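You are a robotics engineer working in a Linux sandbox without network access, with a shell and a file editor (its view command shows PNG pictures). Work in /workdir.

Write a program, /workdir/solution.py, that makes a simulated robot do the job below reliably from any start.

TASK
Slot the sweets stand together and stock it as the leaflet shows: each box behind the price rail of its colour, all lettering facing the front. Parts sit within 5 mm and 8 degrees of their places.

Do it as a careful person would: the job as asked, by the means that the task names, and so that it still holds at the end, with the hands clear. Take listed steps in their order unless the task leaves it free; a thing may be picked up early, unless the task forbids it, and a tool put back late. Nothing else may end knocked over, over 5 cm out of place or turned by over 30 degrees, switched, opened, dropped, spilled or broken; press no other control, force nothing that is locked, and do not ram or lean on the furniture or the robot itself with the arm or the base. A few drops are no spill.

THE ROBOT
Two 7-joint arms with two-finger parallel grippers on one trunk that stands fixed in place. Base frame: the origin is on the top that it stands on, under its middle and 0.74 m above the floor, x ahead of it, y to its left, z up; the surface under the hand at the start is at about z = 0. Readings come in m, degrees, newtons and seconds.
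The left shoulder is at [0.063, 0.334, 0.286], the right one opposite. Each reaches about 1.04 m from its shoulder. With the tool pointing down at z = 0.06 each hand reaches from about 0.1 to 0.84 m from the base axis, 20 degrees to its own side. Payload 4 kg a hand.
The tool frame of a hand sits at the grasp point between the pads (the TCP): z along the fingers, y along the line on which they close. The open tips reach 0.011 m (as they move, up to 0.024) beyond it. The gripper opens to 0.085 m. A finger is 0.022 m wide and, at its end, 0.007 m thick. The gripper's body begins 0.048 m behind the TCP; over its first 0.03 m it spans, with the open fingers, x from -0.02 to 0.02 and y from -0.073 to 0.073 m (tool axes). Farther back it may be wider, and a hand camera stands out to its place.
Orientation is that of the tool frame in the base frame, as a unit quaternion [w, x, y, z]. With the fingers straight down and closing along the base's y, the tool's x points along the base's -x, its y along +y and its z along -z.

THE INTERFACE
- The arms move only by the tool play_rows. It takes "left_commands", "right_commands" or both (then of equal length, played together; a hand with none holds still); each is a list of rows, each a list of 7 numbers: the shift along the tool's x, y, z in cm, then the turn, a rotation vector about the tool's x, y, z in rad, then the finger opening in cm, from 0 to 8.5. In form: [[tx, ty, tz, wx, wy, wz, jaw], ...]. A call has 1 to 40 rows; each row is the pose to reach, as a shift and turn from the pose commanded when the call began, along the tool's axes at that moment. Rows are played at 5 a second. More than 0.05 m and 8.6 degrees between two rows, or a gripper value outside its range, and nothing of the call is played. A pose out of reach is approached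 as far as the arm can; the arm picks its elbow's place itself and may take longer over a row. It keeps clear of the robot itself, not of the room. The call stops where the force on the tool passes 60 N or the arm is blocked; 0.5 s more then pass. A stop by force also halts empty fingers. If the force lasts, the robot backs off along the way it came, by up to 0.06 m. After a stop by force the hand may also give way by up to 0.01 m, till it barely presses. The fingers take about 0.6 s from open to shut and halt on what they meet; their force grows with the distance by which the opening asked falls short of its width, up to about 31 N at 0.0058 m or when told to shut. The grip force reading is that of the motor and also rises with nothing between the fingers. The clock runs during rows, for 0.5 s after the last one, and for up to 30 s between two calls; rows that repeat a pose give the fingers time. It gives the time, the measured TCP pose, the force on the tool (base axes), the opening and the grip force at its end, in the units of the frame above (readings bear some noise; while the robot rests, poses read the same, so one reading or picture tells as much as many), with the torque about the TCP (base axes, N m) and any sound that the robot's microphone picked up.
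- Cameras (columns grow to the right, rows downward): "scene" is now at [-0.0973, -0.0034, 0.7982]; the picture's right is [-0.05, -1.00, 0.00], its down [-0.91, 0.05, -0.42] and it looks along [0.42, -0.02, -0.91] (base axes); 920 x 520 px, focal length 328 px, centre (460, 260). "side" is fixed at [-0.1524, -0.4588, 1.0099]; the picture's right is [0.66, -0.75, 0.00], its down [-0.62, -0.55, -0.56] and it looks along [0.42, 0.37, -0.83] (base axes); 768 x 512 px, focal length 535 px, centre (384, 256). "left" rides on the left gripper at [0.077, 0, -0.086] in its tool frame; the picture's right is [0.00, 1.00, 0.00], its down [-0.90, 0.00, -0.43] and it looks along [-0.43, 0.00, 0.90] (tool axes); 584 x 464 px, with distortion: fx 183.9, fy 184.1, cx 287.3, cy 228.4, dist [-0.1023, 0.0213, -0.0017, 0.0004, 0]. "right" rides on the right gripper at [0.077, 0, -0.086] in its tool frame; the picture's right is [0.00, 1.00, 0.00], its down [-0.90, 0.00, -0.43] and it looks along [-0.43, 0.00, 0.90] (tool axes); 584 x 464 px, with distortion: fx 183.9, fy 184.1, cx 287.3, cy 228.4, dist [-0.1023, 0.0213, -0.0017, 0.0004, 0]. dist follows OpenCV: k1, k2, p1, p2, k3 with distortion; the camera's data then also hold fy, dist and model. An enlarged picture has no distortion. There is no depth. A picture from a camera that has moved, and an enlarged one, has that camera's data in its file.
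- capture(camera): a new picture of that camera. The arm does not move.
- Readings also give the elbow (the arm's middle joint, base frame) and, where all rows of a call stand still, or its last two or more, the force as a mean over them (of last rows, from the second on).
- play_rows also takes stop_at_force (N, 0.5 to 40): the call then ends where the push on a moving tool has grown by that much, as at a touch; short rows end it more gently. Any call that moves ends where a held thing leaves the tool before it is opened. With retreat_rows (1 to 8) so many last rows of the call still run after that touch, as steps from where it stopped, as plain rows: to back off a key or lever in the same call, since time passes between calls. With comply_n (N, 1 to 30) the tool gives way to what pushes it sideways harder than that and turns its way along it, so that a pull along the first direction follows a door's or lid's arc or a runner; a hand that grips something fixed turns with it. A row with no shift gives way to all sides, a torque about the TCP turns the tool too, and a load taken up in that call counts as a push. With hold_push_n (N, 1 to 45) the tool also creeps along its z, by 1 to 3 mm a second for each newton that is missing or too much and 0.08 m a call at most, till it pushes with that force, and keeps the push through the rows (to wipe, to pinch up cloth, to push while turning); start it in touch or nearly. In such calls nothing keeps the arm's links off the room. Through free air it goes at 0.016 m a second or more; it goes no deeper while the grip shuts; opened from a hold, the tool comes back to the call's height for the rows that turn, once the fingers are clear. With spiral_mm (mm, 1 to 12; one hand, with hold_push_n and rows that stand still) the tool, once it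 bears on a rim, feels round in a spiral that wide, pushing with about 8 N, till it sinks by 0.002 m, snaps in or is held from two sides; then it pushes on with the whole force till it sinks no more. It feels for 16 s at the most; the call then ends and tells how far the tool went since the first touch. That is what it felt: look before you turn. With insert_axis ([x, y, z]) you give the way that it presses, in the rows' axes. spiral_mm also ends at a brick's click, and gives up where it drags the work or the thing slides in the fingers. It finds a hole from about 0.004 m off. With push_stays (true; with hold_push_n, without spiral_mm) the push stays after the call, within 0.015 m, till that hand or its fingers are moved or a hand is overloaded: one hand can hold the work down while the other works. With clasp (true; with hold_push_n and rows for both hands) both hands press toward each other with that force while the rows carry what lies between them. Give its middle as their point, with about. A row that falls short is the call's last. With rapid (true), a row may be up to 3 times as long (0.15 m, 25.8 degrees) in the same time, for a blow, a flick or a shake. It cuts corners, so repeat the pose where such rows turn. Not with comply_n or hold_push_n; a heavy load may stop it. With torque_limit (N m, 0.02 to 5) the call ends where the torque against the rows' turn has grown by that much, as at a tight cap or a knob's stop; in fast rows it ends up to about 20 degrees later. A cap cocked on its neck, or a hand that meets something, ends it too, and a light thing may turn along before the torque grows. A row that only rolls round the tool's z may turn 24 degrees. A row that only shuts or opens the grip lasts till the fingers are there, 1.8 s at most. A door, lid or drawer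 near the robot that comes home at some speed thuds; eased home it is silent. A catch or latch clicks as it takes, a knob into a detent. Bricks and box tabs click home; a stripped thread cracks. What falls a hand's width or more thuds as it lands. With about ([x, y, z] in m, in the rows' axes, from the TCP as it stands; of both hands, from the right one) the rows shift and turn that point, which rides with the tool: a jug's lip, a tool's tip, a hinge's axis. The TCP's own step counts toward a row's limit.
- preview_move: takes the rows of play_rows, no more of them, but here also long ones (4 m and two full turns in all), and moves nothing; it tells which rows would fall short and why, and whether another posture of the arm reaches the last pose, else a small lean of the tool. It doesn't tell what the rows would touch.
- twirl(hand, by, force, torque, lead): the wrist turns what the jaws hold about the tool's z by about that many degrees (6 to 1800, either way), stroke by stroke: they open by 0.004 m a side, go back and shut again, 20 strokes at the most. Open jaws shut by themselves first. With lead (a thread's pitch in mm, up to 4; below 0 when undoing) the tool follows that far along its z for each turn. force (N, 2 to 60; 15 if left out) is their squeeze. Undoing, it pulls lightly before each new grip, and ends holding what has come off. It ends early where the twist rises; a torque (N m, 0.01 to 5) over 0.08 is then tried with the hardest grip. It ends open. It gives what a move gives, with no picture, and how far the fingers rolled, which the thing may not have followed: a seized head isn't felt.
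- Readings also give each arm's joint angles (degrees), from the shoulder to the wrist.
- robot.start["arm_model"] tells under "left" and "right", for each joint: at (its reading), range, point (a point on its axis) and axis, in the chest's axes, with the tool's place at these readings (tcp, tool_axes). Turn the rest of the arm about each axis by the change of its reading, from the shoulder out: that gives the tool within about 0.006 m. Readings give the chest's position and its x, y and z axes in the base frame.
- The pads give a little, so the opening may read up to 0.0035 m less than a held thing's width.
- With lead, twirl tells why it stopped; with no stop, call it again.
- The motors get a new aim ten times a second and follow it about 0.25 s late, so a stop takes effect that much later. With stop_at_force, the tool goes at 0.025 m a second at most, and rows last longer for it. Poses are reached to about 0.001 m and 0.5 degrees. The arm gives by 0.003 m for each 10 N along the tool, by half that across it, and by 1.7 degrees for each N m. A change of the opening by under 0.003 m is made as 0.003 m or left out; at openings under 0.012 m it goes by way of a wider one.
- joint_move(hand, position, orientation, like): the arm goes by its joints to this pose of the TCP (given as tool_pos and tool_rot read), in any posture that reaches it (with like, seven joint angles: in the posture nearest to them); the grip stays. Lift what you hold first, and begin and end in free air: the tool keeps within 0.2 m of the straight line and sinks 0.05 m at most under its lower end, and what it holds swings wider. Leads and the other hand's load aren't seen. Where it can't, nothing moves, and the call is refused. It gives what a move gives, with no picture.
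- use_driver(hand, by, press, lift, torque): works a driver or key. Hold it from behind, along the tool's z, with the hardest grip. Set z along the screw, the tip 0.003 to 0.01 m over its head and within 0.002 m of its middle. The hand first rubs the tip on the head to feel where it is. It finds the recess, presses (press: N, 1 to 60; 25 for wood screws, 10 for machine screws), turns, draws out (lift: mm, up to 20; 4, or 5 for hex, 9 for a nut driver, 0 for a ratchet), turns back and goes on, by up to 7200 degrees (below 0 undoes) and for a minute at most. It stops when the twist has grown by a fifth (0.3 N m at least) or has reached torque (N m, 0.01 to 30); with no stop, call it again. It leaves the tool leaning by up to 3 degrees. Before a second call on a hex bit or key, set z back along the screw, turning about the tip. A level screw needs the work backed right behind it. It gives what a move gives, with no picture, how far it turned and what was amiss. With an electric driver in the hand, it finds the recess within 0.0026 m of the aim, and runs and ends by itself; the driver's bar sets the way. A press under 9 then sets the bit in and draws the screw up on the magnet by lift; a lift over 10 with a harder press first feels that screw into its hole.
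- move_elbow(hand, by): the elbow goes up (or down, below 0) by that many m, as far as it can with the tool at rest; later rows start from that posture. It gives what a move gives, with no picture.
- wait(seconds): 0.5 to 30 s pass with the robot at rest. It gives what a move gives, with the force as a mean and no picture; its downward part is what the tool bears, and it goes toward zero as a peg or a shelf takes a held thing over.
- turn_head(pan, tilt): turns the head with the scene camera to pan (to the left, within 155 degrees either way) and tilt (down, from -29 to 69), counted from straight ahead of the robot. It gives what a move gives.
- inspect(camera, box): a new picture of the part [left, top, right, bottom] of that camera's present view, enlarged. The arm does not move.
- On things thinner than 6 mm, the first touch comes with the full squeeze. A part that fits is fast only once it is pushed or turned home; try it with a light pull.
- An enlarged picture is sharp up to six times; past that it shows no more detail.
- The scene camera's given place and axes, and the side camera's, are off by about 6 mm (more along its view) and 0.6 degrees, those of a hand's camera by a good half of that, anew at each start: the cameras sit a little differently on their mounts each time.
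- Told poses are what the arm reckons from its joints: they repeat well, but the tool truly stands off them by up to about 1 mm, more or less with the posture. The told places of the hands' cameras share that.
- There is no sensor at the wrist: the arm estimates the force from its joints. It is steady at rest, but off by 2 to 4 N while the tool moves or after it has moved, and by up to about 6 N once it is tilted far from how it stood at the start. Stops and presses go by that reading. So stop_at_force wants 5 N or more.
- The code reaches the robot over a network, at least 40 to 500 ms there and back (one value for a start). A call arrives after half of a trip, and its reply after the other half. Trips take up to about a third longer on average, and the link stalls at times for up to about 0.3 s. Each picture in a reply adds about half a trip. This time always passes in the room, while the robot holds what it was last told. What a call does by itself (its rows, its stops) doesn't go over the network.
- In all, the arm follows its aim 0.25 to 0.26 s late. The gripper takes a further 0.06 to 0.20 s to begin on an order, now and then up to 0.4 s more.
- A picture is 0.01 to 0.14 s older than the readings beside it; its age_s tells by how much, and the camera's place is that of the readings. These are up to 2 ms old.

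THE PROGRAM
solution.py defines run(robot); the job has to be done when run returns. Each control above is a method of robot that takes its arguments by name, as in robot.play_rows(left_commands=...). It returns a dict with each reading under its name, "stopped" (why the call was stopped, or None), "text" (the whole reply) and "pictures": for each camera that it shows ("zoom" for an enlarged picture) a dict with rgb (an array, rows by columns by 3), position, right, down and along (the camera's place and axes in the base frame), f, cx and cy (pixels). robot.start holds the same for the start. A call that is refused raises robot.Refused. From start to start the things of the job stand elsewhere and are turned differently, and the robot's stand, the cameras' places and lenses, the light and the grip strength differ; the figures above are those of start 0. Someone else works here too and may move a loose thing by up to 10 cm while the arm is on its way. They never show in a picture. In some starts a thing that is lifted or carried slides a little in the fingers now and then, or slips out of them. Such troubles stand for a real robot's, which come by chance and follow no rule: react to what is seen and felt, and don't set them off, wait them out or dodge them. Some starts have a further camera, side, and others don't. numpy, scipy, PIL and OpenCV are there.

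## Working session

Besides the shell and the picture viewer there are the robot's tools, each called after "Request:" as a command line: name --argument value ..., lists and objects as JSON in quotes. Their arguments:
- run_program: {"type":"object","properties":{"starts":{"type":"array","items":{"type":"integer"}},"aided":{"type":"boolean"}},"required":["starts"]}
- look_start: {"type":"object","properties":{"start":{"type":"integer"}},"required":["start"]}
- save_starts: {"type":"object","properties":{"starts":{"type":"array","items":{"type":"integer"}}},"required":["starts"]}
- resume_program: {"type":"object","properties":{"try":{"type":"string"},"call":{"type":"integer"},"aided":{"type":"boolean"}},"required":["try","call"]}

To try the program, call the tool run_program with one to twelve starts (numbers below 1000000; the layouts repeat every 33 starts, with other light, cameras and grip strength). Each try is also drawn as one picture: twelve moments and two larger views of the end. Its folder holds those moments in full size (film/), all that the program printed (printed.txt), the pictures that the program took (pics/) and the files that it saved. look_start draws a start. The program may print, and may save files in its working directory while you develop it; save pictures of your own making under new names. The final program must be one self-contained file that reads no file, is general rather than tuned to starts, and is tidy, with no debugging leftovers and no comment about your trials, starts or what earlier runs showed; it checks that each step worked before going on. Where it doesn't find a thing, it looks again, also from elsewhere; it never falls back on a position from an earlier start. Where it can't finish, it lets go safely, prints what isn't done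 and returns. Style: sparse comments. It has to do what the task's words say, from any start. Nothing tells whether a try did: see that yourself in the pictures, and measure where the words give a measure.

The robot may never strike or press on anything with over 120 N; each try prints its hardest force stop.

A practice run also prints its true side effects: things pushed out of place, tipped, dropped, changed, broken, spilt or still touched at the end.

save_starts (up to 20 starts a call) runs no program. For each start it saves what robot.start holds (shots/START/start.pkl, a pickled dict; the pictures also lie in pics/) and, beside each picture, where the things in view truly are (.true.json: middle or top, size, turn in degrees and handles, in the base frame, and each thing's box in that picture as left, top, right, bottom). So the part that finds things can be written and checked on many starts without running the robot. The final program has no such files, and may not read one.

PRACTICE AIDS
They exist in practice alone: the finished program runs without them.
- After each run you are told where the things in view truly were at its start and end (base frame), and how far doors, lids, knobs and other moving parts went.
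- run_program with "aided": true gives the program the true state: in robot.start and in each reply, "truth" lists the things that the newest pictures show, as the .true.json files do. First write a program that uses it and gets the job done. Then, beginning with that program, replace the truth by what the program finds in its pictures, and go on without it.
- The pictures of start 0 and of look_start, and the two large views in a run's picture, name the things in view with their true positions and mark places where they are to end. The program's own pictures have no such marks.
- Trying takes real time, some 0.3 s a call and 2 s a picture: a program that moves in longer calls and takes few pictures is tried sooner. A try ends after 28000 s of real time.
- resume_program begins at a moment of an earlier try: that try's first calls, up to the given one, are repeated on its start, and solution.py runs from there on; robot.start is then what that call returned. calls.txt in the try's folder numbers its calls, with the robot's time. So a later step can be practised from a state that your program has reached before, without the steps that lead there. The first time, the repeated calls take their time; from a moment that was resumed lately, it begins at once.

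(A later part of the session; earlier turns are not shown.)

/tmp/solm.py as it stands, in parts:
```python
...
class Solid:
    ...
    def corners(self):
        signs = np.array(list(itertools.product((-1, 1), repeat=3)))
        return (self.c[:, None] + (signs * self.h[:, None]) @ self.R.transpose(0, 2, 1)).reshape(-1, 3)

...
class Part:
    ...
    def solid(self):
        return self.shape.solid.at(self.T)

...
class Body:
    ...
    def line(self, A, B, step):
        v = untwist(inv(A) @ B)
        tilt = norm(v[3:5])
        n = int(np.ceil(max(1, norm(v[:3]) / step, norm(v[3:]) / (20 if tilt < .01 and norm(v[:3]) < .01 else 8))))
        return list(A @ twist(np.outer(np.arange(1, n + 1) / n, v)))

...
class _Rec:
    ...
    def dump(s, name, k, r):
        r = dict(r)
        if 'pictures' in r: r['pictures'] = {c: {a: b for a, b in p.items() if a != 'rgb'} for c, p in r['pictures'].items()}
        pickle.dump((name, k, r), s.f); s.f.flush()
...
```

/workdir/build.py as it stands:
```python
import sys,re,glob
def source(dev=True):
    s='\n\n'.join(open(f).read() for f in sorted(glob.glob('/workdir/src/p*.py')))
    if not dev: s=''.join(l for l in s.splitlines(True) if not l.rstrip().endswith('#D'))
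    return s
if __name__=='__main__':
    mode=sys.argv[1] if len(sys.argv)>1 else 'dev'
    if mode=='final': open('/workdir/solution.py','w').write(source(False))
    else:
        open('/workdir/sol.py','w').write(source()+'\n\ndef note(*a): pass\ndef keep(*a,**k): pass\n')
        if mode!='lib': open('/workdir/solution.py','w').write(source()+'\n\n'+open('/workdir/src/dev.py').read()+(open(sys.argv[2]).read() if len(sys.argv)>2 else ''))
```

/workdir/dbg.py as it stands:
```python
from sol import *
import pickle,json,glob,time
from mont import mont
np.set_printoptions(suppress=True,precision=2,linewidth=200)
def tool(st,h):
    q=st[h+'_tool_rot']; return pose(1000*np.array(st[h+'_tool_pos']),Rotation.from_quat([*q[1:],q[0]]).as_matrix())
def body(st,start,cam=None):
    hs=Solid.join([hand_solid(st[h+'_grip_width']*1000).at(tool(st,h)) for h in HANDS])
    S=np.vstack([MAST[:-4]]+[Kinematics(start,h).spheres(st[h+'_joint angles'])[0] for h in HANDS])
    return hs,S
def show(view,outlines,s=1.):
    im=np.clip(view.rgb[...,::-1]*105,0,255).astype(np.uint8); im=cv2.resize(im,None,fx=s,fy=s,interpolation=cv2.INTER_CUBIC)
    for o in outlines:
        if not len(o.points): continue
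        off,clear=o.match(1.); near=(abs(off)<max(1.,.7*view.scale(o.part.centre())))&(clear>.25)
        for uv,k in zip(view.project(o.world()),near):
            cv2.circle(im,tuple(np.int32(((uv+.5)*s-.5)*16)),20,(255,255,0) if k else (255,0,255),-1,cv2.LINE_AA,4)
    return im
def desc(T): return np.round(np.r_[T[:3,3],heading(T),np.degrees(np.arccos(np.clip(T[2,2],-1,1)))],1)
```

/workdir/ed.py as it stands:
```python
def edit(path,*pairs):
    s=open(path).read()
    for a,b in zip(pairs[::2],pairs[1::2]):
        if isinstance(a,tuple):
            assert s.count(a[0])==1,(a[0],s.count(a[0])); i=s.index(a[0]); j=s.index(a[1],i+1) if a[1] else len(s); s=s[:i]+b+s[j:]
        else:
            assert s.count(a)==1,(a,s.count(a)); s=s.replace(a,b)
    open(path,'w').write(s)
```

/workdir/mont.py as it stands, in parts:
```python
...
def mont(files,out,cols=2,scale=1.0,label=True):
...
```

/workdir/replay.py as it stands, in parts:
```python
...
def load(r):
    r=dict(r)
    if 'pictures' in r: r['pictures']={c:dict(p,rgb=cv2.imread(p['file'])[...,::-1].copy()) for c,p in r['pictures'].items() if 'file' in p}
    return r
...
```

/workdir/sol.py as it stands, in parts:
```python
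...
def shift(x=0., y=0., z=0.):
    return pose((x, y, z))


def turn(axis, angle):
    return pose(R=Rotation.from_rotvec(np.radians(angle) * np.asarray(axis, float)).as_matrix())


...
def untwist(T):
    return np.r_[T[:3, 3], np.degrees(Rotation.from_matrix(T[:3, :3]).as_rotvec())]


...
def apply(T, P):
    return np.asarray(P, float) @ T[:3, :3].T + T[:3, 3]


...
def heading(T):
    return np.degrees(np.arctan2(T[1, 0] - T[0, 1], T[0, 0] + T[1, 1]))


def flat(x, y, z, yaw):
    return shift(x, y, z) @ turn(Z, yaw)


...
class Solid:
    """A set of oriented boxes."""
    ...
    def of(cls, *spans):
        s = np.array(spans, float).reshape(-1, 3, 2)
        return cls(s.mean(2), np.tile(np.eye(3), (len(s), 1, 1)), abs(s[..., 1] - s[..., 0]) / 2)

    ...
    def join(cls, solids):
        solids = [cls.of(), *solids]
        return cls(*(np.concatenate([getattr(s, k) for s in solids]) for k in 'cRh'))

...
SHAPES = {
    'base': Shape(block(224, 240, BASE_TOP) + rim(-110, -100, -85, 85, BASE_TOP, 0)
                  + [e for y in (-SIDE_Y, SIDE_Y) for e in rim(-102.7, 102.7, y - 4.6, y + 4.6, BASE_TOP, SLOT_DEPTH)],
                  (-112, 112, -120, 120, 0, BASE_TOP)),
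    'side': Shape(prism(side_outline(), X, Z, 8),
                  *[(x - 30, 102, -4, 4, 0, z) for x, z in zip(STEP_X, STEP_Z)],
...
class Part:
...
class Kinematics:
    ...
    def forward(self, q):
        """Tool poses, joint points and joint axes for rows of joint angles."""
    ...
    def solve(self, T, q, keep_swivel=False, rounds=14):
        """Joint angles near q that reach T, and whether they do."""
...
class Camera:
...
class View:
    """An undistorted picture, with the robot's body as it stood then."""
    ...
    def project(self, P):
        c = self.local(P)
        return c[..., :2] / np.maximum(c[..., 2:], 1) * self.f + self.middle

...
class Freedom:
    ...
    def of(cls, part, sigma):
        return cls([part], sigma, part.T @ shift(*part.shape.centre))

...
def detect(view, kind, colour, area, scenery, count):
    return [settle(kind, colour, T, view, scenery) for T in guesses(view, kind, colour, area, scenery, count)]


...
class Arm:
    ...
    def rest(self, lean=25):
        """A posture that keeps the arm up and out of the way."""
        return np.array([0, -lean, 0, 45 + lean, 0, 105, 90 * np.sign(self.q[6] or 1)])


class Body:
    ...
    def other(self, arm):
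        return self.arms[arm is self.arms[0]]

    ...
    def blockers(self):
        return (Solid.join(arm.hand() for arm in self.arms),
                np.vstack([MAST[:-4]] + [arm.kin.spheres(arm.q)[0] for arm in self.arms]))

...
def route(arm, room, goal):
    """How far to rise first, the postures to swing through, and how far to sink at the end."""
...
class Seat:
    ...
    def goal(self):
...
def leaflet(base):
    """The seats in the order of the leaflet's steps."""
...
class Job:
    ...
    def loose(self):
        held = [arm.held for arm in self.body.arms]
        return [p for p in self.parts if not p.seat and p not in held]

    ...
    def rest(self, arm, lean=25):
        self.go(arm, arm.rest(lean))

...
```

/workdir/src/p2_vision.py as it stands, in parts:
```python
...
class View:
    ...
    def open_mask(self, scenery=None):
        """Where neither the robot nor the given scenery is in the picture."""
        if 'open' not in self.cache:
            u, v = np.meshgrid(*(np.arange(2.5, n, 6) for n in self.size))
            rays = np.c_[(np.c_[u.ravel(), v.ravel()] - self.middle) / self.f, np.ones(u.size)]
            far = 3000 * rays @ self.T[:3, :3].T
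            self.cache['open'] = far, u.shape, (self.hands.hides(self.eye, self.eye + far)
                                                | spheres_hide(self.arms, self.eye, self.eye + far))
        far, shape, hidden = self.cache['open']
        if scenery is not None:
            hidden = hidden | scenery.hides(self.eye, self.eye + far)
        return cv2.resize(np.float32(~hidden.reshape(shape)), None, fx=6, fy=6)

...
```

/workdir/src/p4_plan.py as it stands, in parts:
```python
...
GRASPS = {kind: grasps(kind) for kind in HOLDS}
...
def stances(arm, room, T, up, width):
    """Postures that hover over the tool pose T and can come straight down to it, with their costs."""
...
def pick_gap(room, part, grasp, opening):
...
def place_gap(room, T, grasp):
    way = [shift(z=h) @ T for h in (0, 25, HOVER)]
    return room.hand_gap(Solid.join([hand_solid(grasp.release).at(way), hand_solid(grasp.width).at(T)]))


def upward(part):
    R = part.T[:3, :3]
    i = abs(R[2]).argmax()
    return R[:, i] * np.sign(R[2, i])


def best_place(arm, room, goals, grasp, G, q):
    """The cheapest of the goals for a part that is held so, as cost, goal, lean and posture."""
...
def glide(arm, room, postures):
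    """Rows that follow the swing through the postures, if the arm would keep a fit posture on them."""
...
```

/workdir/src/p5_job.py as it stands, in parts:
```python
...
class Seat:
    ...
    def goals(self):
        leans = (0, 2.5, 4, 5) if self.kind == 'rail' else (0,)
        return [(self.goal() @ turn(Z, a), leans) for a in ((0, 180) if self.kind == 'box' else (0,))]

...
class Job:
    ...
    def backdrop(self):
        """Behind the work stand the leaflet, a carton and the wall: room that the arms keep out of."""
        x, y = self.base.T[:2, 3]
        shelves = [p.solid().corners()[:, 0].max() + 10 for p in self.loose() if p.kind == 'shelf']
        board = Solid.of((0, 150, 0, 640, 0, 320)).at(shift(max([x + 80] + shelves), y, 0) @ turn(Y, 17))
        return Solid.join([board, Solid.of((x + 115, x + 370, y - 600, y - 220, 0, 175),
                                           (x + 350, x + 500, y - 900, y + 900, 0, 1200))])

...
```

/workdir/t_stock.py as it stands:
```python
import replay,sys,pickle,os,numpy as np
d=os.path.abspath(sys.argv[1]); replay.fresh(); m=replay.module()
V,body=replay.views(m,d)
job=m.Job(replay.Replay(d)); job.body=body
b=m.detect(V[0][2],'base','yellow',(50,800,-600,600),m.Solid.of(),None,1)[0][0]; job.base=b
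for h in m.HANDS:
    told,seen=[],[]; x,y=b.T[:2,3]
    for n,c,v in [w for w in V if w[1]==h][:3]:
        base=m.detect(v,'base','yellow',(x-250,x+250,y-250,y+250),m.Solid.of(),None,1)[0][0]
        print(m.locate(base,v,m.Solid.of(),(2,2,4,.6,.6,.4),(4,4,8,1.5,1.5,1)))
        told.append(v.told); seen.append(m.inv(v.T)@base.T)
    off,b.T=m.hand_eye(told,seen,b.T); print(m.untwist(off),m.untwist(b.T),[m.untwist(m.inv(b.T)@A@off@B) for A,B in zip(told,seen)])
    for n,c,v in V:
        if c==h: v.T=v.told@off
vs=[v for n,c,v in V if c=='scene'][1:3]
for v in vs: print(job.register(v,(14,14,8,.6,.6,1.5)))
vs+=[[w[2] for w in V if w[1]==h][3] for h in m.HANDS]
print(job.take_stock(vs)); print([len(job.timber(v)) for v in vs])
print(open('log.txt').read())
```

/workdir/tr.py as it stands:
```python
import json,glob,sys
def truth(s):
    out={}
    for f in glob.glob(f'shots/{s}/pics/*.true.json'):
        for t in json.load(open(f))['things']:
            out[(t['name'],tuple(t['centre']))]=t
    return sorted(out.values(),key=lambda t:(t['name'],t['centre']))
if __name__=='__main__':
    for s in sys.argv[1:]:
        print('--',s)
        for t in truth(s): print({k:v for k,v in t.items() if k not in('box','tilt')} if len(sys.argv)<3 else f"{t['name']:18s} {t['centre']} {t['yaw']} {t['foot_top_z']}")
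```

View /workdir/start0/pics/000_scene.png

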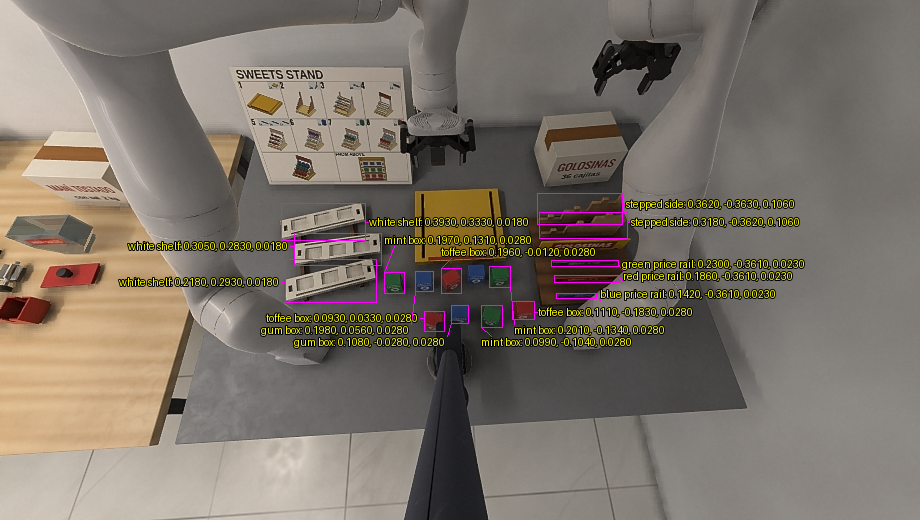

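```bash
cd /workdir && python3 - <<'E'
from ed import edit
edit('src/p2_vision.py',"return cv2.resize(np.float32(~hidden.reshape(shape)), None, fx=6, fy=6)","return cv2.resize(np.float32(~hidden.reshape(shape)), tuple(map(int, self.size)))")
E
python3 t_stock.py runs/007_start0 2>&1 | tail -32; python3 tr.py 0 x; ls shots/0 shots/0/pics; cat mont.py
```

```text
[ 1.82 -1.4  -0.2   0.17  0.04  0.52] [366.2  -41.07   0.08   0.02   0.06  -0.17] [array([-0.04,  0.1 , -0.11, -0.03,  0.07, -0.01]), array([ 0.11, -0.03, -0.09,  0.05,  0.11,  0.01]), array([-0.07, -0.07,  0.27,  0.04,  0.01, -0.01])]
(np.float64(0.9412847859365449), np.float64(167.17217798233037))
(np.float64(0.8173647863721406), np.float64(141.2406350851059))
(np.float64(0.7591618691089649), np.float64(125.7172055244446))
[-0.68  3.21 -2.62  0.3   0.02 -0.25] [366.49 -40.03  -0.02  -0.02   0.07  -0.02] [array([ 0.08, -0.01,  0.09, -0.03,  0.07, -0.  ]), array([-0.12, -0.05, -0.13, -0.12, -0.  , -0.  ]), array([0.04, 0.07, 0.02, 0.09, 0.16, 0.01])]
(np.float64(0.93838260107832), np.float64(189.92863845825195))
(np.float64(0.9312261316498277), np.float64(188.48016904592512))
[]
[117, 0, 137, 0]
[0 0s 5s] found yellow header [ 273.3 -361.1    5.1    0.    -0.1   -0.6] 33
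[0 0s 6s] found red rail [ 184.9 -363.     9.8    0.    -0.    -0.4] 16
[0 0s 7s] found green rail [ 228.1 -361.6   10.     0.    -0.    -0.5] 10
[0 0s 9s] found blue rail [ 140.7 -362.    10.    -0.     0.    -0.6] 26
[0 0s 9s] found tan side [ 360.5 -363.2    4.9    0.1   -0.   -90.6] 95
[0 0s 9s] found tan side [ 316.6 -362.6    5.     0.1   -0.   -90.7] 89
[0 0s 14s] found white shelf [217.7 292.   11.5  -0.3  -2.8  12.7] 161
[0 0s 14s] found white shelf [395.4 334.9   8.9   0.9  -0.   13.4] 151
[0 0s 14s] found white shelf [ 307.4  285.1    7.9    0.6    1.9 -173.1] 143
[0 0s 16s] found red box [195.2 -12.2  -0.4  -0.   -0.   26.1] 38
[0 0s 16s] found red box [ 109.  -183.    -0.3   -0.1   -0.     0.5] 26
[0 0s 16s] found red box [ 91.5  31.4  -0.7  -0.   -0.  -18. ] 24
[0 0s 17s] found green box [ 199.2 -134.1   -0.3    0.    -0.1 -176.2] 29
[0 0s 17s] found green box [195.5 130.3  -0.6  -0.    0.    4.8] 28
[0 0s 17s] found green box [  97.7 -103.5   -0.3   -0.    -0.   159.8] 28
[0 0s 19s] found blue box [196.6  56.   -0.4  -0.   -0.    0.5] 36
[0 0s 19s] found blue box [208.7 -75.4  -0.1  -0.1  -0.  179.6] 31
[0 0s 19s] found blue box [106.7 -28.2  -0.1  -0.   -0.  176.1] 19
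[0 0s 19s] keep 1 stock []
[0 0s 19s] keep 2 stock []
[0 0s 19s] keep 3 stock []
[0 0s 19s] keep 4 stock []

-- 0
blue price rail    [0.142, -0.361, 0.023] -91.0 [0.01, 0.036]
green price rail   [0.23, -0.361, 0.023] -91.0 [0.01, 0.036]
gum box            [0.108, -0.028, 0.028] -94.0 [0.0, 0.056]
gum box            [0.198, 0.056, 0.028] -89.0 [0.0, 0.056]
mint box           [0.099, -0.104, 0.028] -110.0 [0.0, 0.056]
mint box           [0.197, 0.131, 0.028] -85.0 [0.0, 0.056]
mint box           [0.201, -0.134, 0.028] -83.0 [0.0, 0.056]
red price rail     [0.186, -0.361, 0.023] -91.0 [0.01, 0.036]
stepped side       [0.318, -0.362, 0.106] -91.0 [0.006, 0.206]
stepped side       [0.362, -0.363, 0.106] -91.0 [0.006, 0.206]
toffee box         [0.093, 0.033, 0.028] -108.0 [0.0, 0.056]
toffee box         [0.111, -0.183, 0.028] 90.0 [0.0, 0.056]
toffee box         [0.196, -0.012, 0.028] -63.0 [0.0, 0.056]
white shelf        [0.218, 0.293, 0.018] -77.0 [0.012, 0.024]
white shelf        [0.305, 0.283, 0.018] 96.0 [0.012, 0.024]
white shelf        [0.393, 0.333, 0.018] -77.0 [0.012, 0.024]
-- x
shots/0:
pics
start.pkl

shots/0/pics:
000_left.json
000_left.png
000_left.true.json
000_right.json
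000_right.png
000_right.true.json
000_scene.json
000_scene.png
000_scene.true.json
000_side.json
000_side.png
000_side.true.json
import cv2,sys,numpy as np
def mont(files,out,cols=2,scale=1.0,label=True):
    ims=[cv2.imread(f) if isinstance(f,str) else f for f in files]
    h=max(i.shape[0] for i in ims);w=max(i.shape[1] for i in ims)
    L=[]
    for f,i in zip(files,ims):
        c=np.zeros((h,w,3),np.uint8);c[:i.shape[0],:i.shape[1]]=i
        if scale!=1:c=cv2.resize(c,None,fx=scale,fy=scale,interpolation=cv2.INTER_AREA if scale<1 else cv2.INTER_CUBIC)
        if label and isinstance(f,str):cv2.putText(c,f.split('/')[-1][:-4],(3,14),0,.5,(255,0,255),1)
        L.append(c)
    while len(L)%cols:L.append(np.zeros_like(L[0]))
    cv2.imwrite(out,np.vstack([np.hstack(L[i:i+cols]) for i in range(0,len(L),cols)]))
if __name__=='__main__':
    mont(sys.argv[3:],'m.png',int(sys.argv[1]),float(sys.argv[2]))
```

```bash
cd /workdir && cat t_det.py | head -50; ls; python3 - <<'E'
import json,glob
print(json.load(open(glob.glob('/workdir/shots/3/pics/*scene.true.json')[0])).keys())
print(json.load(open(glob.glob('/workdir/shots/3/pics/*scene.true.json')[0]))['things'][0])
E
```

```text
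from dbg import *
from tr import truth
import sys
ims=[]
for s in map(int,sys.argv[1:]):
    st=pickle.load(open(f'shots/{s}/start.pkl','rb')); pic=st['pictures']['scene']
    v=View(pic,Camera(pic),*body(st,st)); t=time.time()
    area=(-130,620,-760,700); parts=[]; txt=[]
    for kind,col,n in [('base','yellow',1),('header','yellow',1),('rail','red',1),('rail','green',1),('rail','blue',1),('shelf','white',4),('box','red',4),('box','green',4),('box','blue',4)]:
        sc=Solid.join(p.solid() for p in parts if p.kind!='box')
        r=detect(v,kind,col,area,sc,n)
        txt.append(kind[0]+col[0]+' '+' '.join('%.2f/%d'%x[1:] for x in r))
        parts+=[x[0] for x in r if x[1]>.4]
    print(s,'%.1fs'%(time.time()-t),' | '.join(txt))
    im=show(v,[Outline(v,p,Solid.of()) for p in parts],2)
    c=v.project(parts[0].centre())*2; x0=int(np.clip(c[0]-500,0,840)); y0=int(np.clip(c[1]-150,0,590))
    ims.append(im[y0:y0+450,x0:x0+1000])
mont(ims,'m.png',2)
base_lib.py
build.py
dbg.py
ed.py
lastrun.sh
lay.py
m.png
m0.png
m1.png
m18.png
m9.png
m_base.py
m_hand.py
m_room.py
m_shelf.py
m_side.py
m_side2.py
m_side3.py
meas.py
mont.py
out
pics
replay.py
runs
shots
sol.py
solution.py
src
start0
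t_det.py
t_ik.py
t_over.py
t_stock.py
tr.py
xb.pkl
dict_keys(['time_s', 'things'])
{'name': 'stepped side', 'centre': [0.408, -0.561, 0.106], 'size': [0.204, 0.008, 0.2], 'yaw': -68.0, 'tilt': 0, 'foot_top_z': [0.006, 0.206], 'box': [523, 120, 581, 210]}
```

```bash
cd /workdir && python3 build.py lib && cat > t_leaf.py <<'E'
import pickle,cv2,numpy as np
from sol import *
from mont import mont
ims=[];bases={}
for s in range(20):
    st=pickle.load(open(f'shots/{s}/start.pkl','rb')); pic=st['pictures']['scene']
    b=Body(type('R',(),{'start':st})); v=View(pic,Camera(pic),*b.blockers())
    r=detect(v,'base','yellow',(50,800,-600,600),Solid.of(),None,1)[0]
    x,y=r[0].T[:2,3]; bases[s]=r[0].T; print(s,np.round(untwist(r[0].T),1),np.round(r[1:],2))
    c=v.project(np.array([x+140,y+300,120.])); x0=int(np.clip(c[0]-130,0,660)); y0=int(np.clip(c[1]-85,0,350))
    ims.append(cv2.resize(pic['rgb'][y0:y0+170,x0:x0+260,::-1],None,fx=1.5,fy=1.5,interpolation=cv2.INTER_CUBIC))
pickle.dump(bases,open('bases.pkl','wb'))
mont(ims,'m.png',4)
E
python3 t_leaf.py
```

```text
0 [ 3.748e+02 -2.350e+01 -1.500e+00  1.000e-01 -0.000e+00  0.000e+00] [  0.85 185.5 ]
1 [ 3.675e+02 -1.881e+02 -3.000e-01 -0.000e+00  1.000e-01  5.000e-01] [  0.78 155.15]
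2 [ 4.228e+02 -1.560e+02  2.100e+00 -1.000e-01 -1.000e-01 -4.000e-01] [  0.94 189.34]
3 [ 4.264e+02 -2.533e+02  8.000e-01 -0.000e+00 -0.000e+00  4.000e-01] [ 0.47 93.74]
4 [ 4.117e+02  1.634e+02  2.500e+00  1.000e-01 -1.000e-01  2.000e-01] [  0.86 173.17]
5 [ 4.230e+02 -2.336e+02 -1.800e+00  1.000e-01  1.000e-01  3.000e-01] [  0.86 171.96]
6 [ 3.623e+02 -1.801e+02 -1.900e+00  1.000e-01  1.000e-01  1.000e-01] [  0.59 119.29]
7 [ 4.113e+02  6.190e+01  3.000e+00  0.000e+00 -1.000e-01  6.000e-01] [  0.86 189.82]
8 [ 4.226e+02 -1.458e+02 -1.000e-01 -0.000e+00  1.000e-01  0.000e+00] [  0.94 189.82]
9 [ 4.023e+02  1.635e+02  7.000e-01  1.000e-01  1.000e-01 -0.000e+00] [  0.89 180.69]
10 [ 4.219e+02 -4.310e+01  5.000e-01  0.000e+00 -1.000e-01 -6.000e-01] [  0.81 179.51]
11 [ 4.247e+02  5.670e+01  3.400e+00  1.000e-01 -1.000e-01 -3.000e-01] [  0.87 191.14]
12 [ 4.259e+02 -1.431e+02  3.000e-01 -1.000e-01  0.000e+00  6.000e-01] [  0.77 156.59]
13 [ 3.627e+02 -9.430e+01  2.600e+00 -1.000e-01 -1.000e-01 -1.000e-01] [  0.87 190.98]
14 [ 4.172e+02 -1.343e+02 -2.700e+00  1.000e-01  1.000e-01 -5.000e-01] [  0.87 170.73]
15 [ 4.202e+02  6.540e+01 -3.000e+00 -1.000e-01  1.000e-01 -2.000e-01] [  0.83 183.38]
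16 [ 4.103e+02  1.565e+02  2.000e-01  1.000e-01  1.000e-01 -3.000e-01] [  0.88 179.02]
17 [367.8 -91.9   1.7  -0.   -0.   -0.7] [  0.92 197.12]
18 [ 4.265e+02 -1.306e+02 -1.900e+00  1.000e-01  0.000e+00  3.000e-01] [  0.74 160.52]
19 [ 4.134e+02 -2.401e+02 -1.600e+00  0.000e+00  1.000e-01  1.000e-01] [  0.89 180.45]
```

View /workdir/m.png

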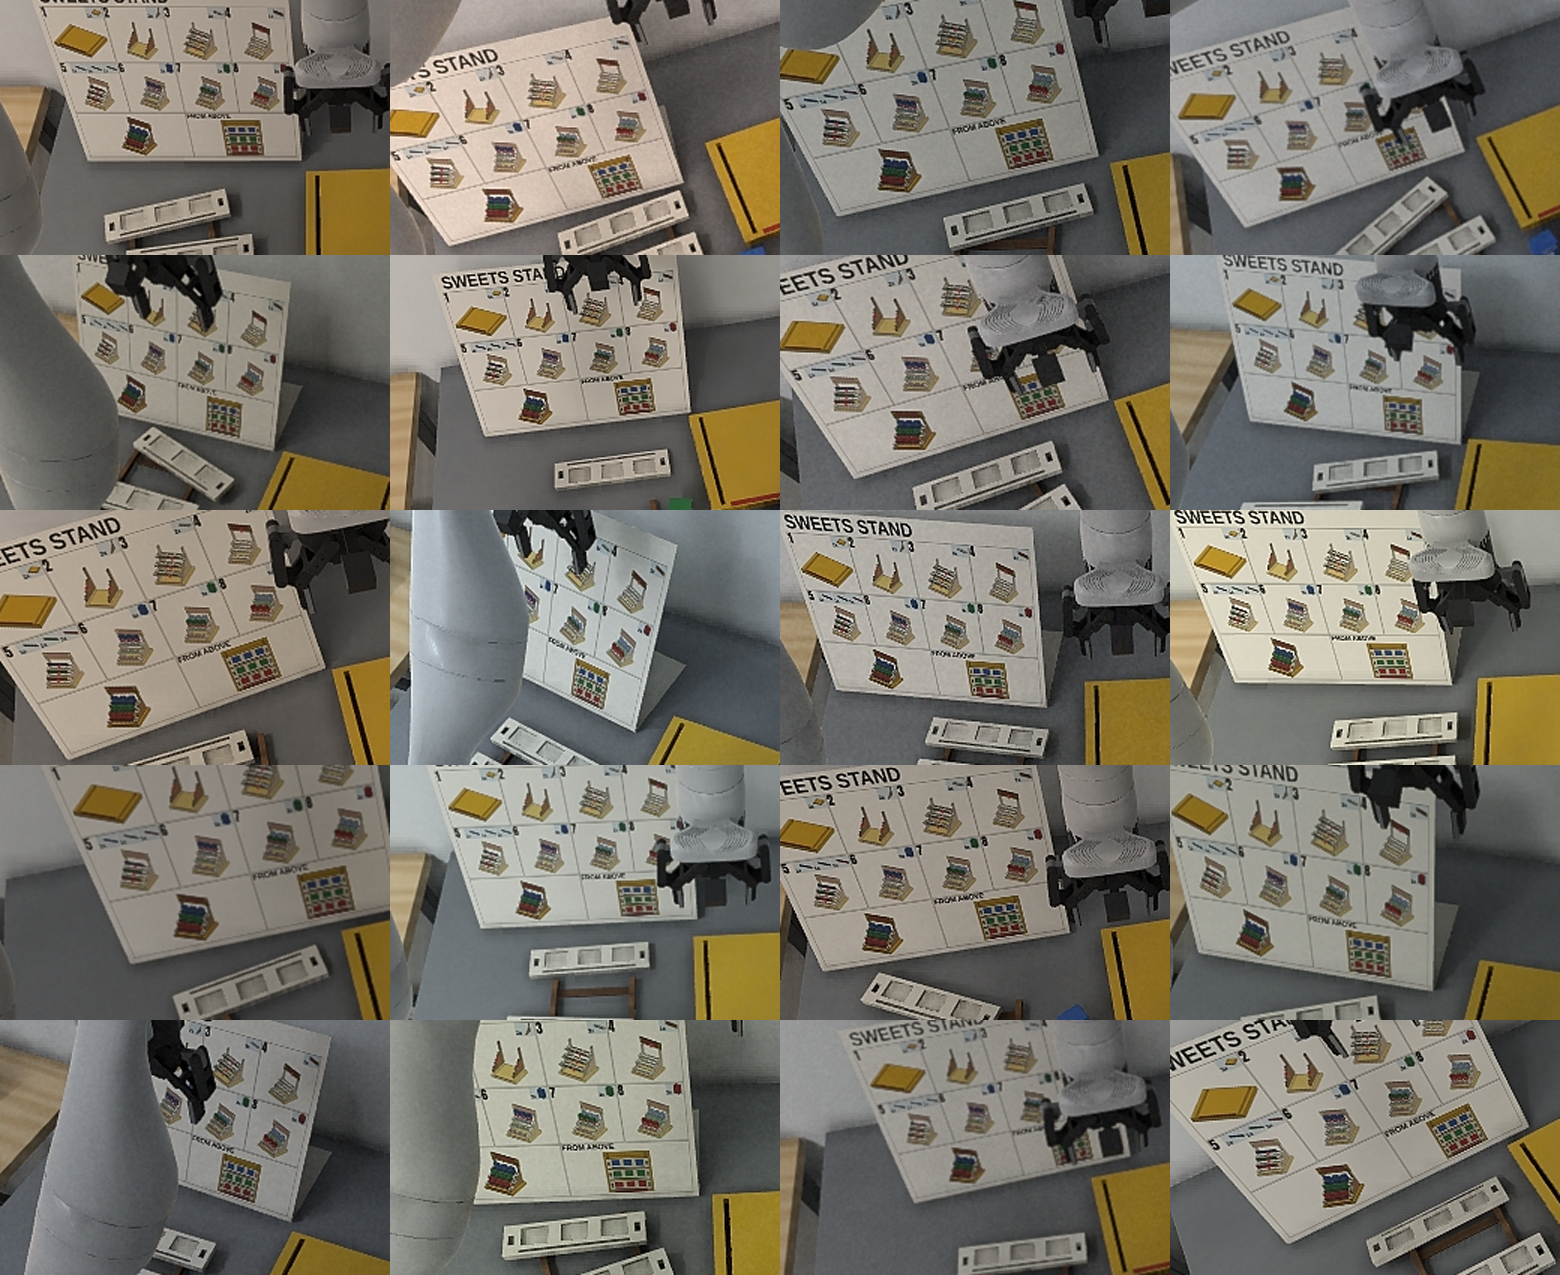

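```bash
cd /workdir && cat > t_plan.py <<'E'
import pickle,sys,time,numpy as np
import sol
from sol import *
from tr import truth
np.set_printoptions(suppress=True,precision=1,linewidth=200)
bases=pickle.load(open('bases.pkl','rb'))
NAMES={'stepped side':('side','tan'),'white shelf':('shelf','white'),'gum box':('box','blue'),'mint box':('box','green'),'toffee box':('box','red'),
 'blue price rail':('rail','blue'),'green price rail':('rail','green'),'red price rail':('rail','red')}
def world(s):
    st=pickle.load(open(f'shots/{s}/start.pkl','rb'))
    job=Job(type('R',(),{'start':st}))
    tt=truth(s)
    sides=[t for t in tt if t['name']=='stepped side']
    job.base=Part('base','yellow',flat(*bases[s][:2,3],0,0))
    for t in tt:
        k,c=NAMES[t['name']]
        yaw=t['yaw']+(0 if k=='side' else 90)
        T=flat(*(1000*np.array(t['centre'])),yaw)
        if k=='shelf' and t['tilt']>2: T=T@turn(Y,t['tilt']*(1 if s%2 else -1))
        job.parts.append(Part(k,c,T@shift(*-SHAPES[k].centre)))
    g=[p for p in job.parts if (p.kind,p.colour)==('rail','green')][0]
    job.rack=flat(*apply(g.T,(44,0,0))[:2],0,heading(g.T))
    job.parts.append(Part('header','yellow',job.rack@shift(z=6)))
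    job.seats=leaflet(job.base)
    return job
def put(arm,q):
    arm.q=np.array(q,float); arm.T=arm.aim=arm.kin.forward(q)[0][0]
    if arm.held: arm.held.T=arm.T@arm.grip
def go(job,arm,q,stat):
    if abs(arm.q-q).max()<3: return
    room=job.room(arm)
    rise,ps,sink=route(arm,room,q)
    if rise: put(arm,arm.kin.solve(shift(z=rise)@arm.T,arm.q)[0][0])
    rows=glide(arm,room,ps)
    stat.append(len(rows)*.2+.6 if rows else abs(arm.q-q).max()/18+len(ps))
    put(arm,q)
if __name__=='__main__':
  for s in map(int,sys.argv[1:]):
    job=world(s); stat=[]; out=[]; t0=time.time()
    for a in job.body.arms: put(a,a.rest())
    for seat in job.seats:
        if not [p for p in job.loose() if (p.kind,p.colour)==(seat.kind,seat.colour)]: continue
        try:
            plan,lean=job.plan(seat,set()); arm,part=plan.arm,plan.part
            o=job.body.other(arm); go(job,o,o.rest(lean),stat)
            arm.width=arm.jaw=plan.opening; go(job,arm,plan.pick,stat)
            arm.held,arm.grip=part,inv(plan.grasp.G); arm.width=arm.jaw=plan.grasp.width; put(arm,arm.q)
            go(job,arm,plan.place,stat)
            arm.held=None; part.T=plan.goal
            tilt=np.degrees(np.arccos(-plan.grasp.G[2,2]))
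            out.append('%s%s%.0f'%(seat.kind[:2],arm.name[0].upper(),plan.cost)+('/t%.0f'%tilt if tilt>1 else '')+('/y%.0f'%plan.grasp.G[1,3] if abs(plan.grasp.G[1,3])>15 else '')+('/X' if part.kind=='box' and plan.grasp.width<35 else '')+('/l' if lean>30 else ''))
        except Setback as e:
            for a in job.body.arms: a.held=None
            part=[p for p in job.loose() if (p.kind,p.colour)==(seat.kind,seat.colour)][0]
            out.append(f'FAIL[{seat.name}: {e} {part.T[:2,3]}]'); part.T=seat.goal()
        part.seat,seat.part=seat,part
    print(s,'cpu %.0f travel %.0f'%(time.time()-t0,sum(stat)),' '.join(out),flush=True)
E
(python3 t_plan.py 0 1 2 3 4 5 6 7 8 9 > a.txt 2>&1 & python3 t_plan.py 10 11 12 13 14 15 16 17 18 19 > b.txt 2>&1; wait); cat a.txt b.txt
```

```text
0 cpu 10 travel 189 siR9/t15 siL11/t30 shL4 shR5 shR4 heL7/t15 raL28/t45/y89 raL7/y20 raL15 boL9/t15 boL16/t30 boL1 boL3 boR7 boR1 boL6 FAIL[right red box: no way to bring a red box to its place [93. 33.]]
1 cpu 9 travel 185 siR7/t15 siR18/t15 shL5 shR6 shR4/t15 heR3 raR13/t15 raR12 raR22 boL5 boL4 boL2 boL10/t15 boL11/t15 boL1 boL3 boL7/t15
2 cpu 7 travel 123 siR6/t15 siR7/t15 shR3 shR1 shR2 heR4 raR11/t15 raR9/t15 raR15/t15 boR4 boL7 boL1 boL2 boL5 boL1 boL4 boL5/t15
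3 cpu 8 travel 135 siR6/t15 siR8/t15 shL5 shL3 shR5 heR2 raR7 raR5 raR11 boL8/t15 boL11/t15 boL3 boL7/t15 FAIL[right green box: no way to bring a green box to its place [ 172. -289.]] boL1 boL3 FAIL[right red box: no way to bring a red box to its place [ 181. -383.]]
4 cpu 9 travel 129 siR5/t15 siR17/t30 shL7/t15 shL4/t15 shL18/t15/y23 heL2 raL5 raL4 raL8 boR7/t15 boR5/t15 boR2 boR3 boR7/t15 boR1 boR2 boR3
5 cpu 11 travel 139 siR6/t15 siR9/t15 shR6 shR3 shR5 heR4/t15 raR13/t15 raR9/t15 raR18/t15 boL6 boL5/t15 boL1 boL7/t15 boL18/t15 boL1 boL3 FAIL[right red box: no way to bring a red box to its place [ 196. -389.]]
6 cpu 11 travel 156 siR6/t15 siR13/t15 shR8/t15 shR3 FAIL[top shelf: no way to bring a white shelf to its place [412. 155.]] heR3 raR17/t15 raR13 raR23 boL6 boL7 boL2 boL3 boL11 boL1 boL6/t15 boL12/t15
7 cpu 8 travel 127 siR8/t15 FAIL[right side: no way to bring a tan side to its place [ 500. -253.]] shR4/t15 shL4 shL9/t15 heL1 raL5 raL5 raL5 boR5 boR4 boR1 boR3 boR7/t15 boR1 boR4 boL7
8 cpu 8 travel 133 siR6/t15 FAIL[right side: no way to bring a tan side to its place [ 487. -507.]] shR3 shR4 shR5/t15 heR2 raR13/t15 raR6 raR12 boR5 boL7 boL2 boL3 boL4/t15 boL1 boR6 boL10/t15
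9 cpu 9 travel 130 siR5/t15 siR19/t15 shL11 shL9/t15 FAIL[top shelf: no way to bring a white shelf to its place [ 79. 494.]] heL1 raL6 raL4 raL9 boR6/t15 boR4 boR2 boR3 boR7/t15 boR1 boR7/t15 boR11/t15
10 cpu 8 travel 145 siR6/t15 siR4/t15 shR2 shR2 shR4 heR5/t15 raL12/t15 raL11/t15 raL9/t15 boL3 boR7 boR1 boL6 boL3 boL1 boL2 boR7
11 cpu 9 travel 116 siR5/t15 siR5/t15 shR4/y-18 shR4/t15 shR4/t15 heL5 raL7/y20 raL5 raL5 boL6 FAIL[middle blue box: no way to bring a blue box to its place [250. 151.]] boL1 boL3 boR6 boR1 boR4 boR21/t45
12 cpu 9 travel 133 siR8/t15 siR11/t15 shR4 shR4 shR8/y-18 heR5/t15 raR15/t30 raR12/t15 raR19/t15 boL5 boL11 boL1 boL3 boL3 boL1 boL3 boL4
13 cpu 10 travel 162 siR8/t15 siL33/t45 shR9/t15 shR3 FAIL[top shelf: no way to bring a white shelf to its place [448. 225.]] heL7/t15 raL10/y20 raL8/t15 raL8/t15 boL6 boL4 boL1 boL2 boL7 boL1 boR7 boL13/t30
14 cpu 8 travel 143 siR6/t15 FAIL[right side: no way to bring a tan side to its place [ 502. -520.]] shR3 shR4 shR4/y-18 heR2 raR10/t15 raR5 raR10 boR4 boR6 boL6 boL6 boL9/t15 boL1 boL3 boL3
15 cpu 9 travel 128 siR5/t15 FAIL[right side: no way to bring a tan side to its place [ 474. -309.]] shL10 FAIL[middle shelf: no way to bring a white shelf to its place [195. 394.]] shR7/t15 heR4 raL8 raL5 raL5 boR6 boR5 boR1 boR6 boL6 boL1 boL5/t15 boR6
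16 cpu 8 travel 129 siR5/t15 siR4/t15 shL7/t15 shL4/t15 shL14/t15 heL1 raL5 raL4 raL8 boR7/t15 boR3 boR2 boR3 boR7/t15 boR0 boR3 boR6
17 cpu 10 travel 160 siR6/t15 siR12/t15 shR4 shR3 shL17/y54 heR11/t15 raL17/t15 raL15/t15/y26 raL10/t15/y26 boL2 boL6 boL1 boL2 boL11/t30 boL1 boR8/t15 boL29/t30
18 cpu 6 travel 136 siR6/t15 FAIL[right side: no way to bring a tan side to its place [ 493. -429.]] shR2 shR1 shR2 heR1 raL12/t15 raR11 raR14 boR2 boL8 boL2 boL3 boL6 boL1 boL3 boL7/t15
19 cpu 10 travel 168 siR6/t15 siR9/t15 shL5 shR6 shR7 heR2 raR9/t15 raR5 raR13 boL6 boL5/t15 boL9/t15 boL13/t15 boL18/t15 boL1 boL3 boL13/t30
```

```bash
cd /workdir && cat > t_why.py <<'E'
from t_plan import *
import collections
s=int(sys.argv[1]); name=sys.argv[2]
job=world(s)
for a in job.body.arms: put(a,a.rest())
for seat in job.seats:
    ps=[p for p in job.loose() if (p.kind,p.colour)==(seat.kind,seat.colour)]
    if not ps: continue
    if seat.name==name: break
    try: plan,lean=job.plan(seat,set()); part=plan.part; part.T=plan.goal
    except Setback: part=ps[0]; part.T=seat.goal()
    part.seat,seat.part=seat,part
print('base',job.base.T[:2,3])
for part in ps:
  print(part,untwist(part.T),[(str(p),p.T[:2,3].round(),round(p.solid().gap(part.solid()))) for p in job.parts if p is not part and p.solid().gap(part.solid())<35])
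  for arm in job.body.arms:
    room=job.room(arm,part,other=job.body.other(arm).rest(55)); c=collections.Counter(); ex={}
    for g in GRASPS[part.kind]:
        T=part.T@g.G
        if not 245<norm(apply(T,(0,0,-309))-arm.kin.points[1])<728: c['reach']+=1; continue
        gap=max(pick_gap(room,part,g,w) for w in g.openings)
        if gap<2: c['gap']+=1; ex['gap']=max(ex.get('gap',-99),gap); continue
        picks=stances(arm,room,T,upward(part),g.openings[-1])
        if not picks: c['stance']+=1; continue
        c['pickok']+=1
        pg=max(place_gap(room,goal@turn(Y,-l)@g.G,g) for goal,ls in seat.goals() for l in ls)
        if pg<2.5: c['placegap']+=1; continue
        if not best_place(arm,room,seat.goals(),g,g.G,picks): c['placestance']+=1; continue
        c['ok']+=1
    print(' ',arm.name,dict(c),ex)
E
for a in "0 right red box" "3 right green box" "3 right red box" "5 right red box" "6 top shelf" "7 right side" "8 right side" "9 top shelf" "11 middle blue box" "13 top shelf" "15 middle shelf" "15 right side"; do set -- $a; s=$1; shift; echo "== $a"; python3 t_why.py $s "$*"; done
```

```text
== 0 right red box
base [374.8 -23.5]
red box [ 93.  33.   0.   0.   0. -18.] []
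  left {'gap': 44, 'reach': 12} {'gap': np.float64(-11.621684807669876)}
  right {'gap': 48, 'reach': 8} {'gap': np.float64(-0.7182727687116213)}
== 3 right green box
base [ 426.4 -253.3]
green box [ 172. -289.    0.    0.    0.  -19.] []
  left {'gap': 28, 'pickok': 12, 'placestance': 2, 'stance': 4, 'placegap': 10, 'reach': 12} {'gap': np.float64(-4.131703112022834)}
  right {'reach': 40, 'pickok': 14, 'placestance': 6, 'gap': 2, 'placegap': 8} {'gap': np.float64(-2.8429740142032838)}
== 3 right red box
base [ 426.4 -253.3]
red box [ 181. -383.    0.    0.    0.    8.] []
  left {'reach': 44, 'gap': 12} {'gap': np.float64(-7.822529139325049)}
  right {'reach': 40, 'pickok': 14, 'placestance': 6, 'gap': 2, 'placegap': 8} {'gap': np.float64(-1.8726765904692755)}
== 5 right red box
base [ 423.  -233.6]
red box [ 196. -389.    0.    0.    0.   -8.] []
  left {'reach': 32, 'gap': 12, 'pickok': 12, 'placegap': 12} {'gap': np.float64(-14.300020511033978)}
  right {'reach': 32, 'stance': 12, 'pickok': 12, 'placestance': 8, 'placegap': 4} {}
== 6 top shelf
base [ 362.3 -180.1]
white shelf [412. 155.  12.   0.   0.   1.] []
  left {'gap': 126} {'gap': 0}
  right {'gap': 96, 'reach': 30} {'gap': 0}
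== 7 right side
base [411.3  61.9]
tan side [ 500. -253.    6.   -0.   -0.  -94.] []
  left {'reach': 32, 'gap': 24} {'gap': 0}
  right {'gap': 56} {'gap': 0}
== 8 right side
base [ 422.6 -145.8]
tan side [ 487. -507.    6.   -0.   -0.  -95.] []
  left {'reach': 56} {}
  right {'gap': 56} {'gap': 0}
== 9 top shelf
base [402.3 163.5]
white shelf [  79.  494.    3.   -0.   -0. -102.] []
  left {'reach': 86, 'stance': 3, 'pickok': 35, 'placegap': 35, 'gap': 2} {'gap': 0}
  right {'reach': 126} {}
== 11 middle blue box
base [424.7  56.7]
blue box [250. 151.   0.   0.   0.  -3.] [('green box', array([198., 147.]), 20), ('red box', array([253.,  94.]), 17)]
  left {'gap': 18, 'reach': 24, 'pickok': 14, 'placegap': 14} {'gap': np.float64(0.17416130596255996)}
  right {'gap': 30, 'pickok': 22, 'placegap': 22, 'reach': 4} {'gap': np.float64(0.31793185903897836)}
== 13 top shelf
base [362.7 -94.3]
white shelf [448. 225.   0.   0.   0.   2.] []
  left {'gap': 126} {'gap': 0}
  right {'gap': 76, 'reach': 50} {'gap': 0}
== 15 middle shelf
base [420.2  65.4]
white shelf [ 195.  394.   12.   -0.   -0. -158.] [('red box', array([187., 223.]), 33), ('white shelf', array([274., 390.]), 16)]
  left {'reach': 86, 'gap': 40} {'gap': np.float64(1.249098137112611)}
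  right {'reach': 68, 'gap': 58} {'gap': np.float64(5.329070518200751e-15)}
white shelf [274. 390.  12.   0.   0.  22.] [('white shelf', array([195., 394.]), 16)]
  left {'reach': 42, 'gap': 84} {'gap': np.float64(1.2490981371126146)}
  right {'reach': 72, 'gap': 54} {'gap': np.float64(1.2490981371126146)}
== 15 right side
base [420.2  65.4]
tan side [ 474. -309.    6.   -0.   -0. -100.] []
  left {'reach': 38, 'gap': 18} {'gap': np.float64(-8.08406918930956)}
  right {'gap': 56} {'gap': 0}
```

```bash
cd /workdir && cat > t_cart.py <<'E'
from t_plan import *
from mont import mont
ims=[]
for s in map(int,sys.argv[1:]):
    job=world(s); st=job.body.robot.start; pic=st['pictures']['scene']; v=View(pic,Camera(pic),*job.body.blockers())
    x,y=job.base.T[:2,3]
    im=cv2.resize(pic['rgb'][...,::-1],None,fx=2,fy=2,interpolation=cv2.INTER_CUBIC)
    for S in [job.backdrop()]:
        C=S.corners().reshape(-1,8,3)
        for c in C[:2]:
            uv=v.project(c)*2
            for i in range(8):
                for b in (1,2,4):
                    if not i&b: cv2.line(im,tuple(np.int32(uv[i])),tuple(np.int32(uv[i|b])),(0,255,0),1)
    c=v.project(np.array([x+100,y-380,50.]))*2; x0=int(np.clip(c[0]-250,0,1340)); y0=int(np.clip(c[1]-200,0,640))
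    im=im[y0:y0+400,x0:x0+500].copy(); cv2.putText(im,str(s),(5,20),0,.7,(0,0,255),2); ims.append(im)
mont(ims,'m.png',3)
E
python3 t_cart.py 7 8 14 15 18 4 9 11 16
```

```text
(no output)
```

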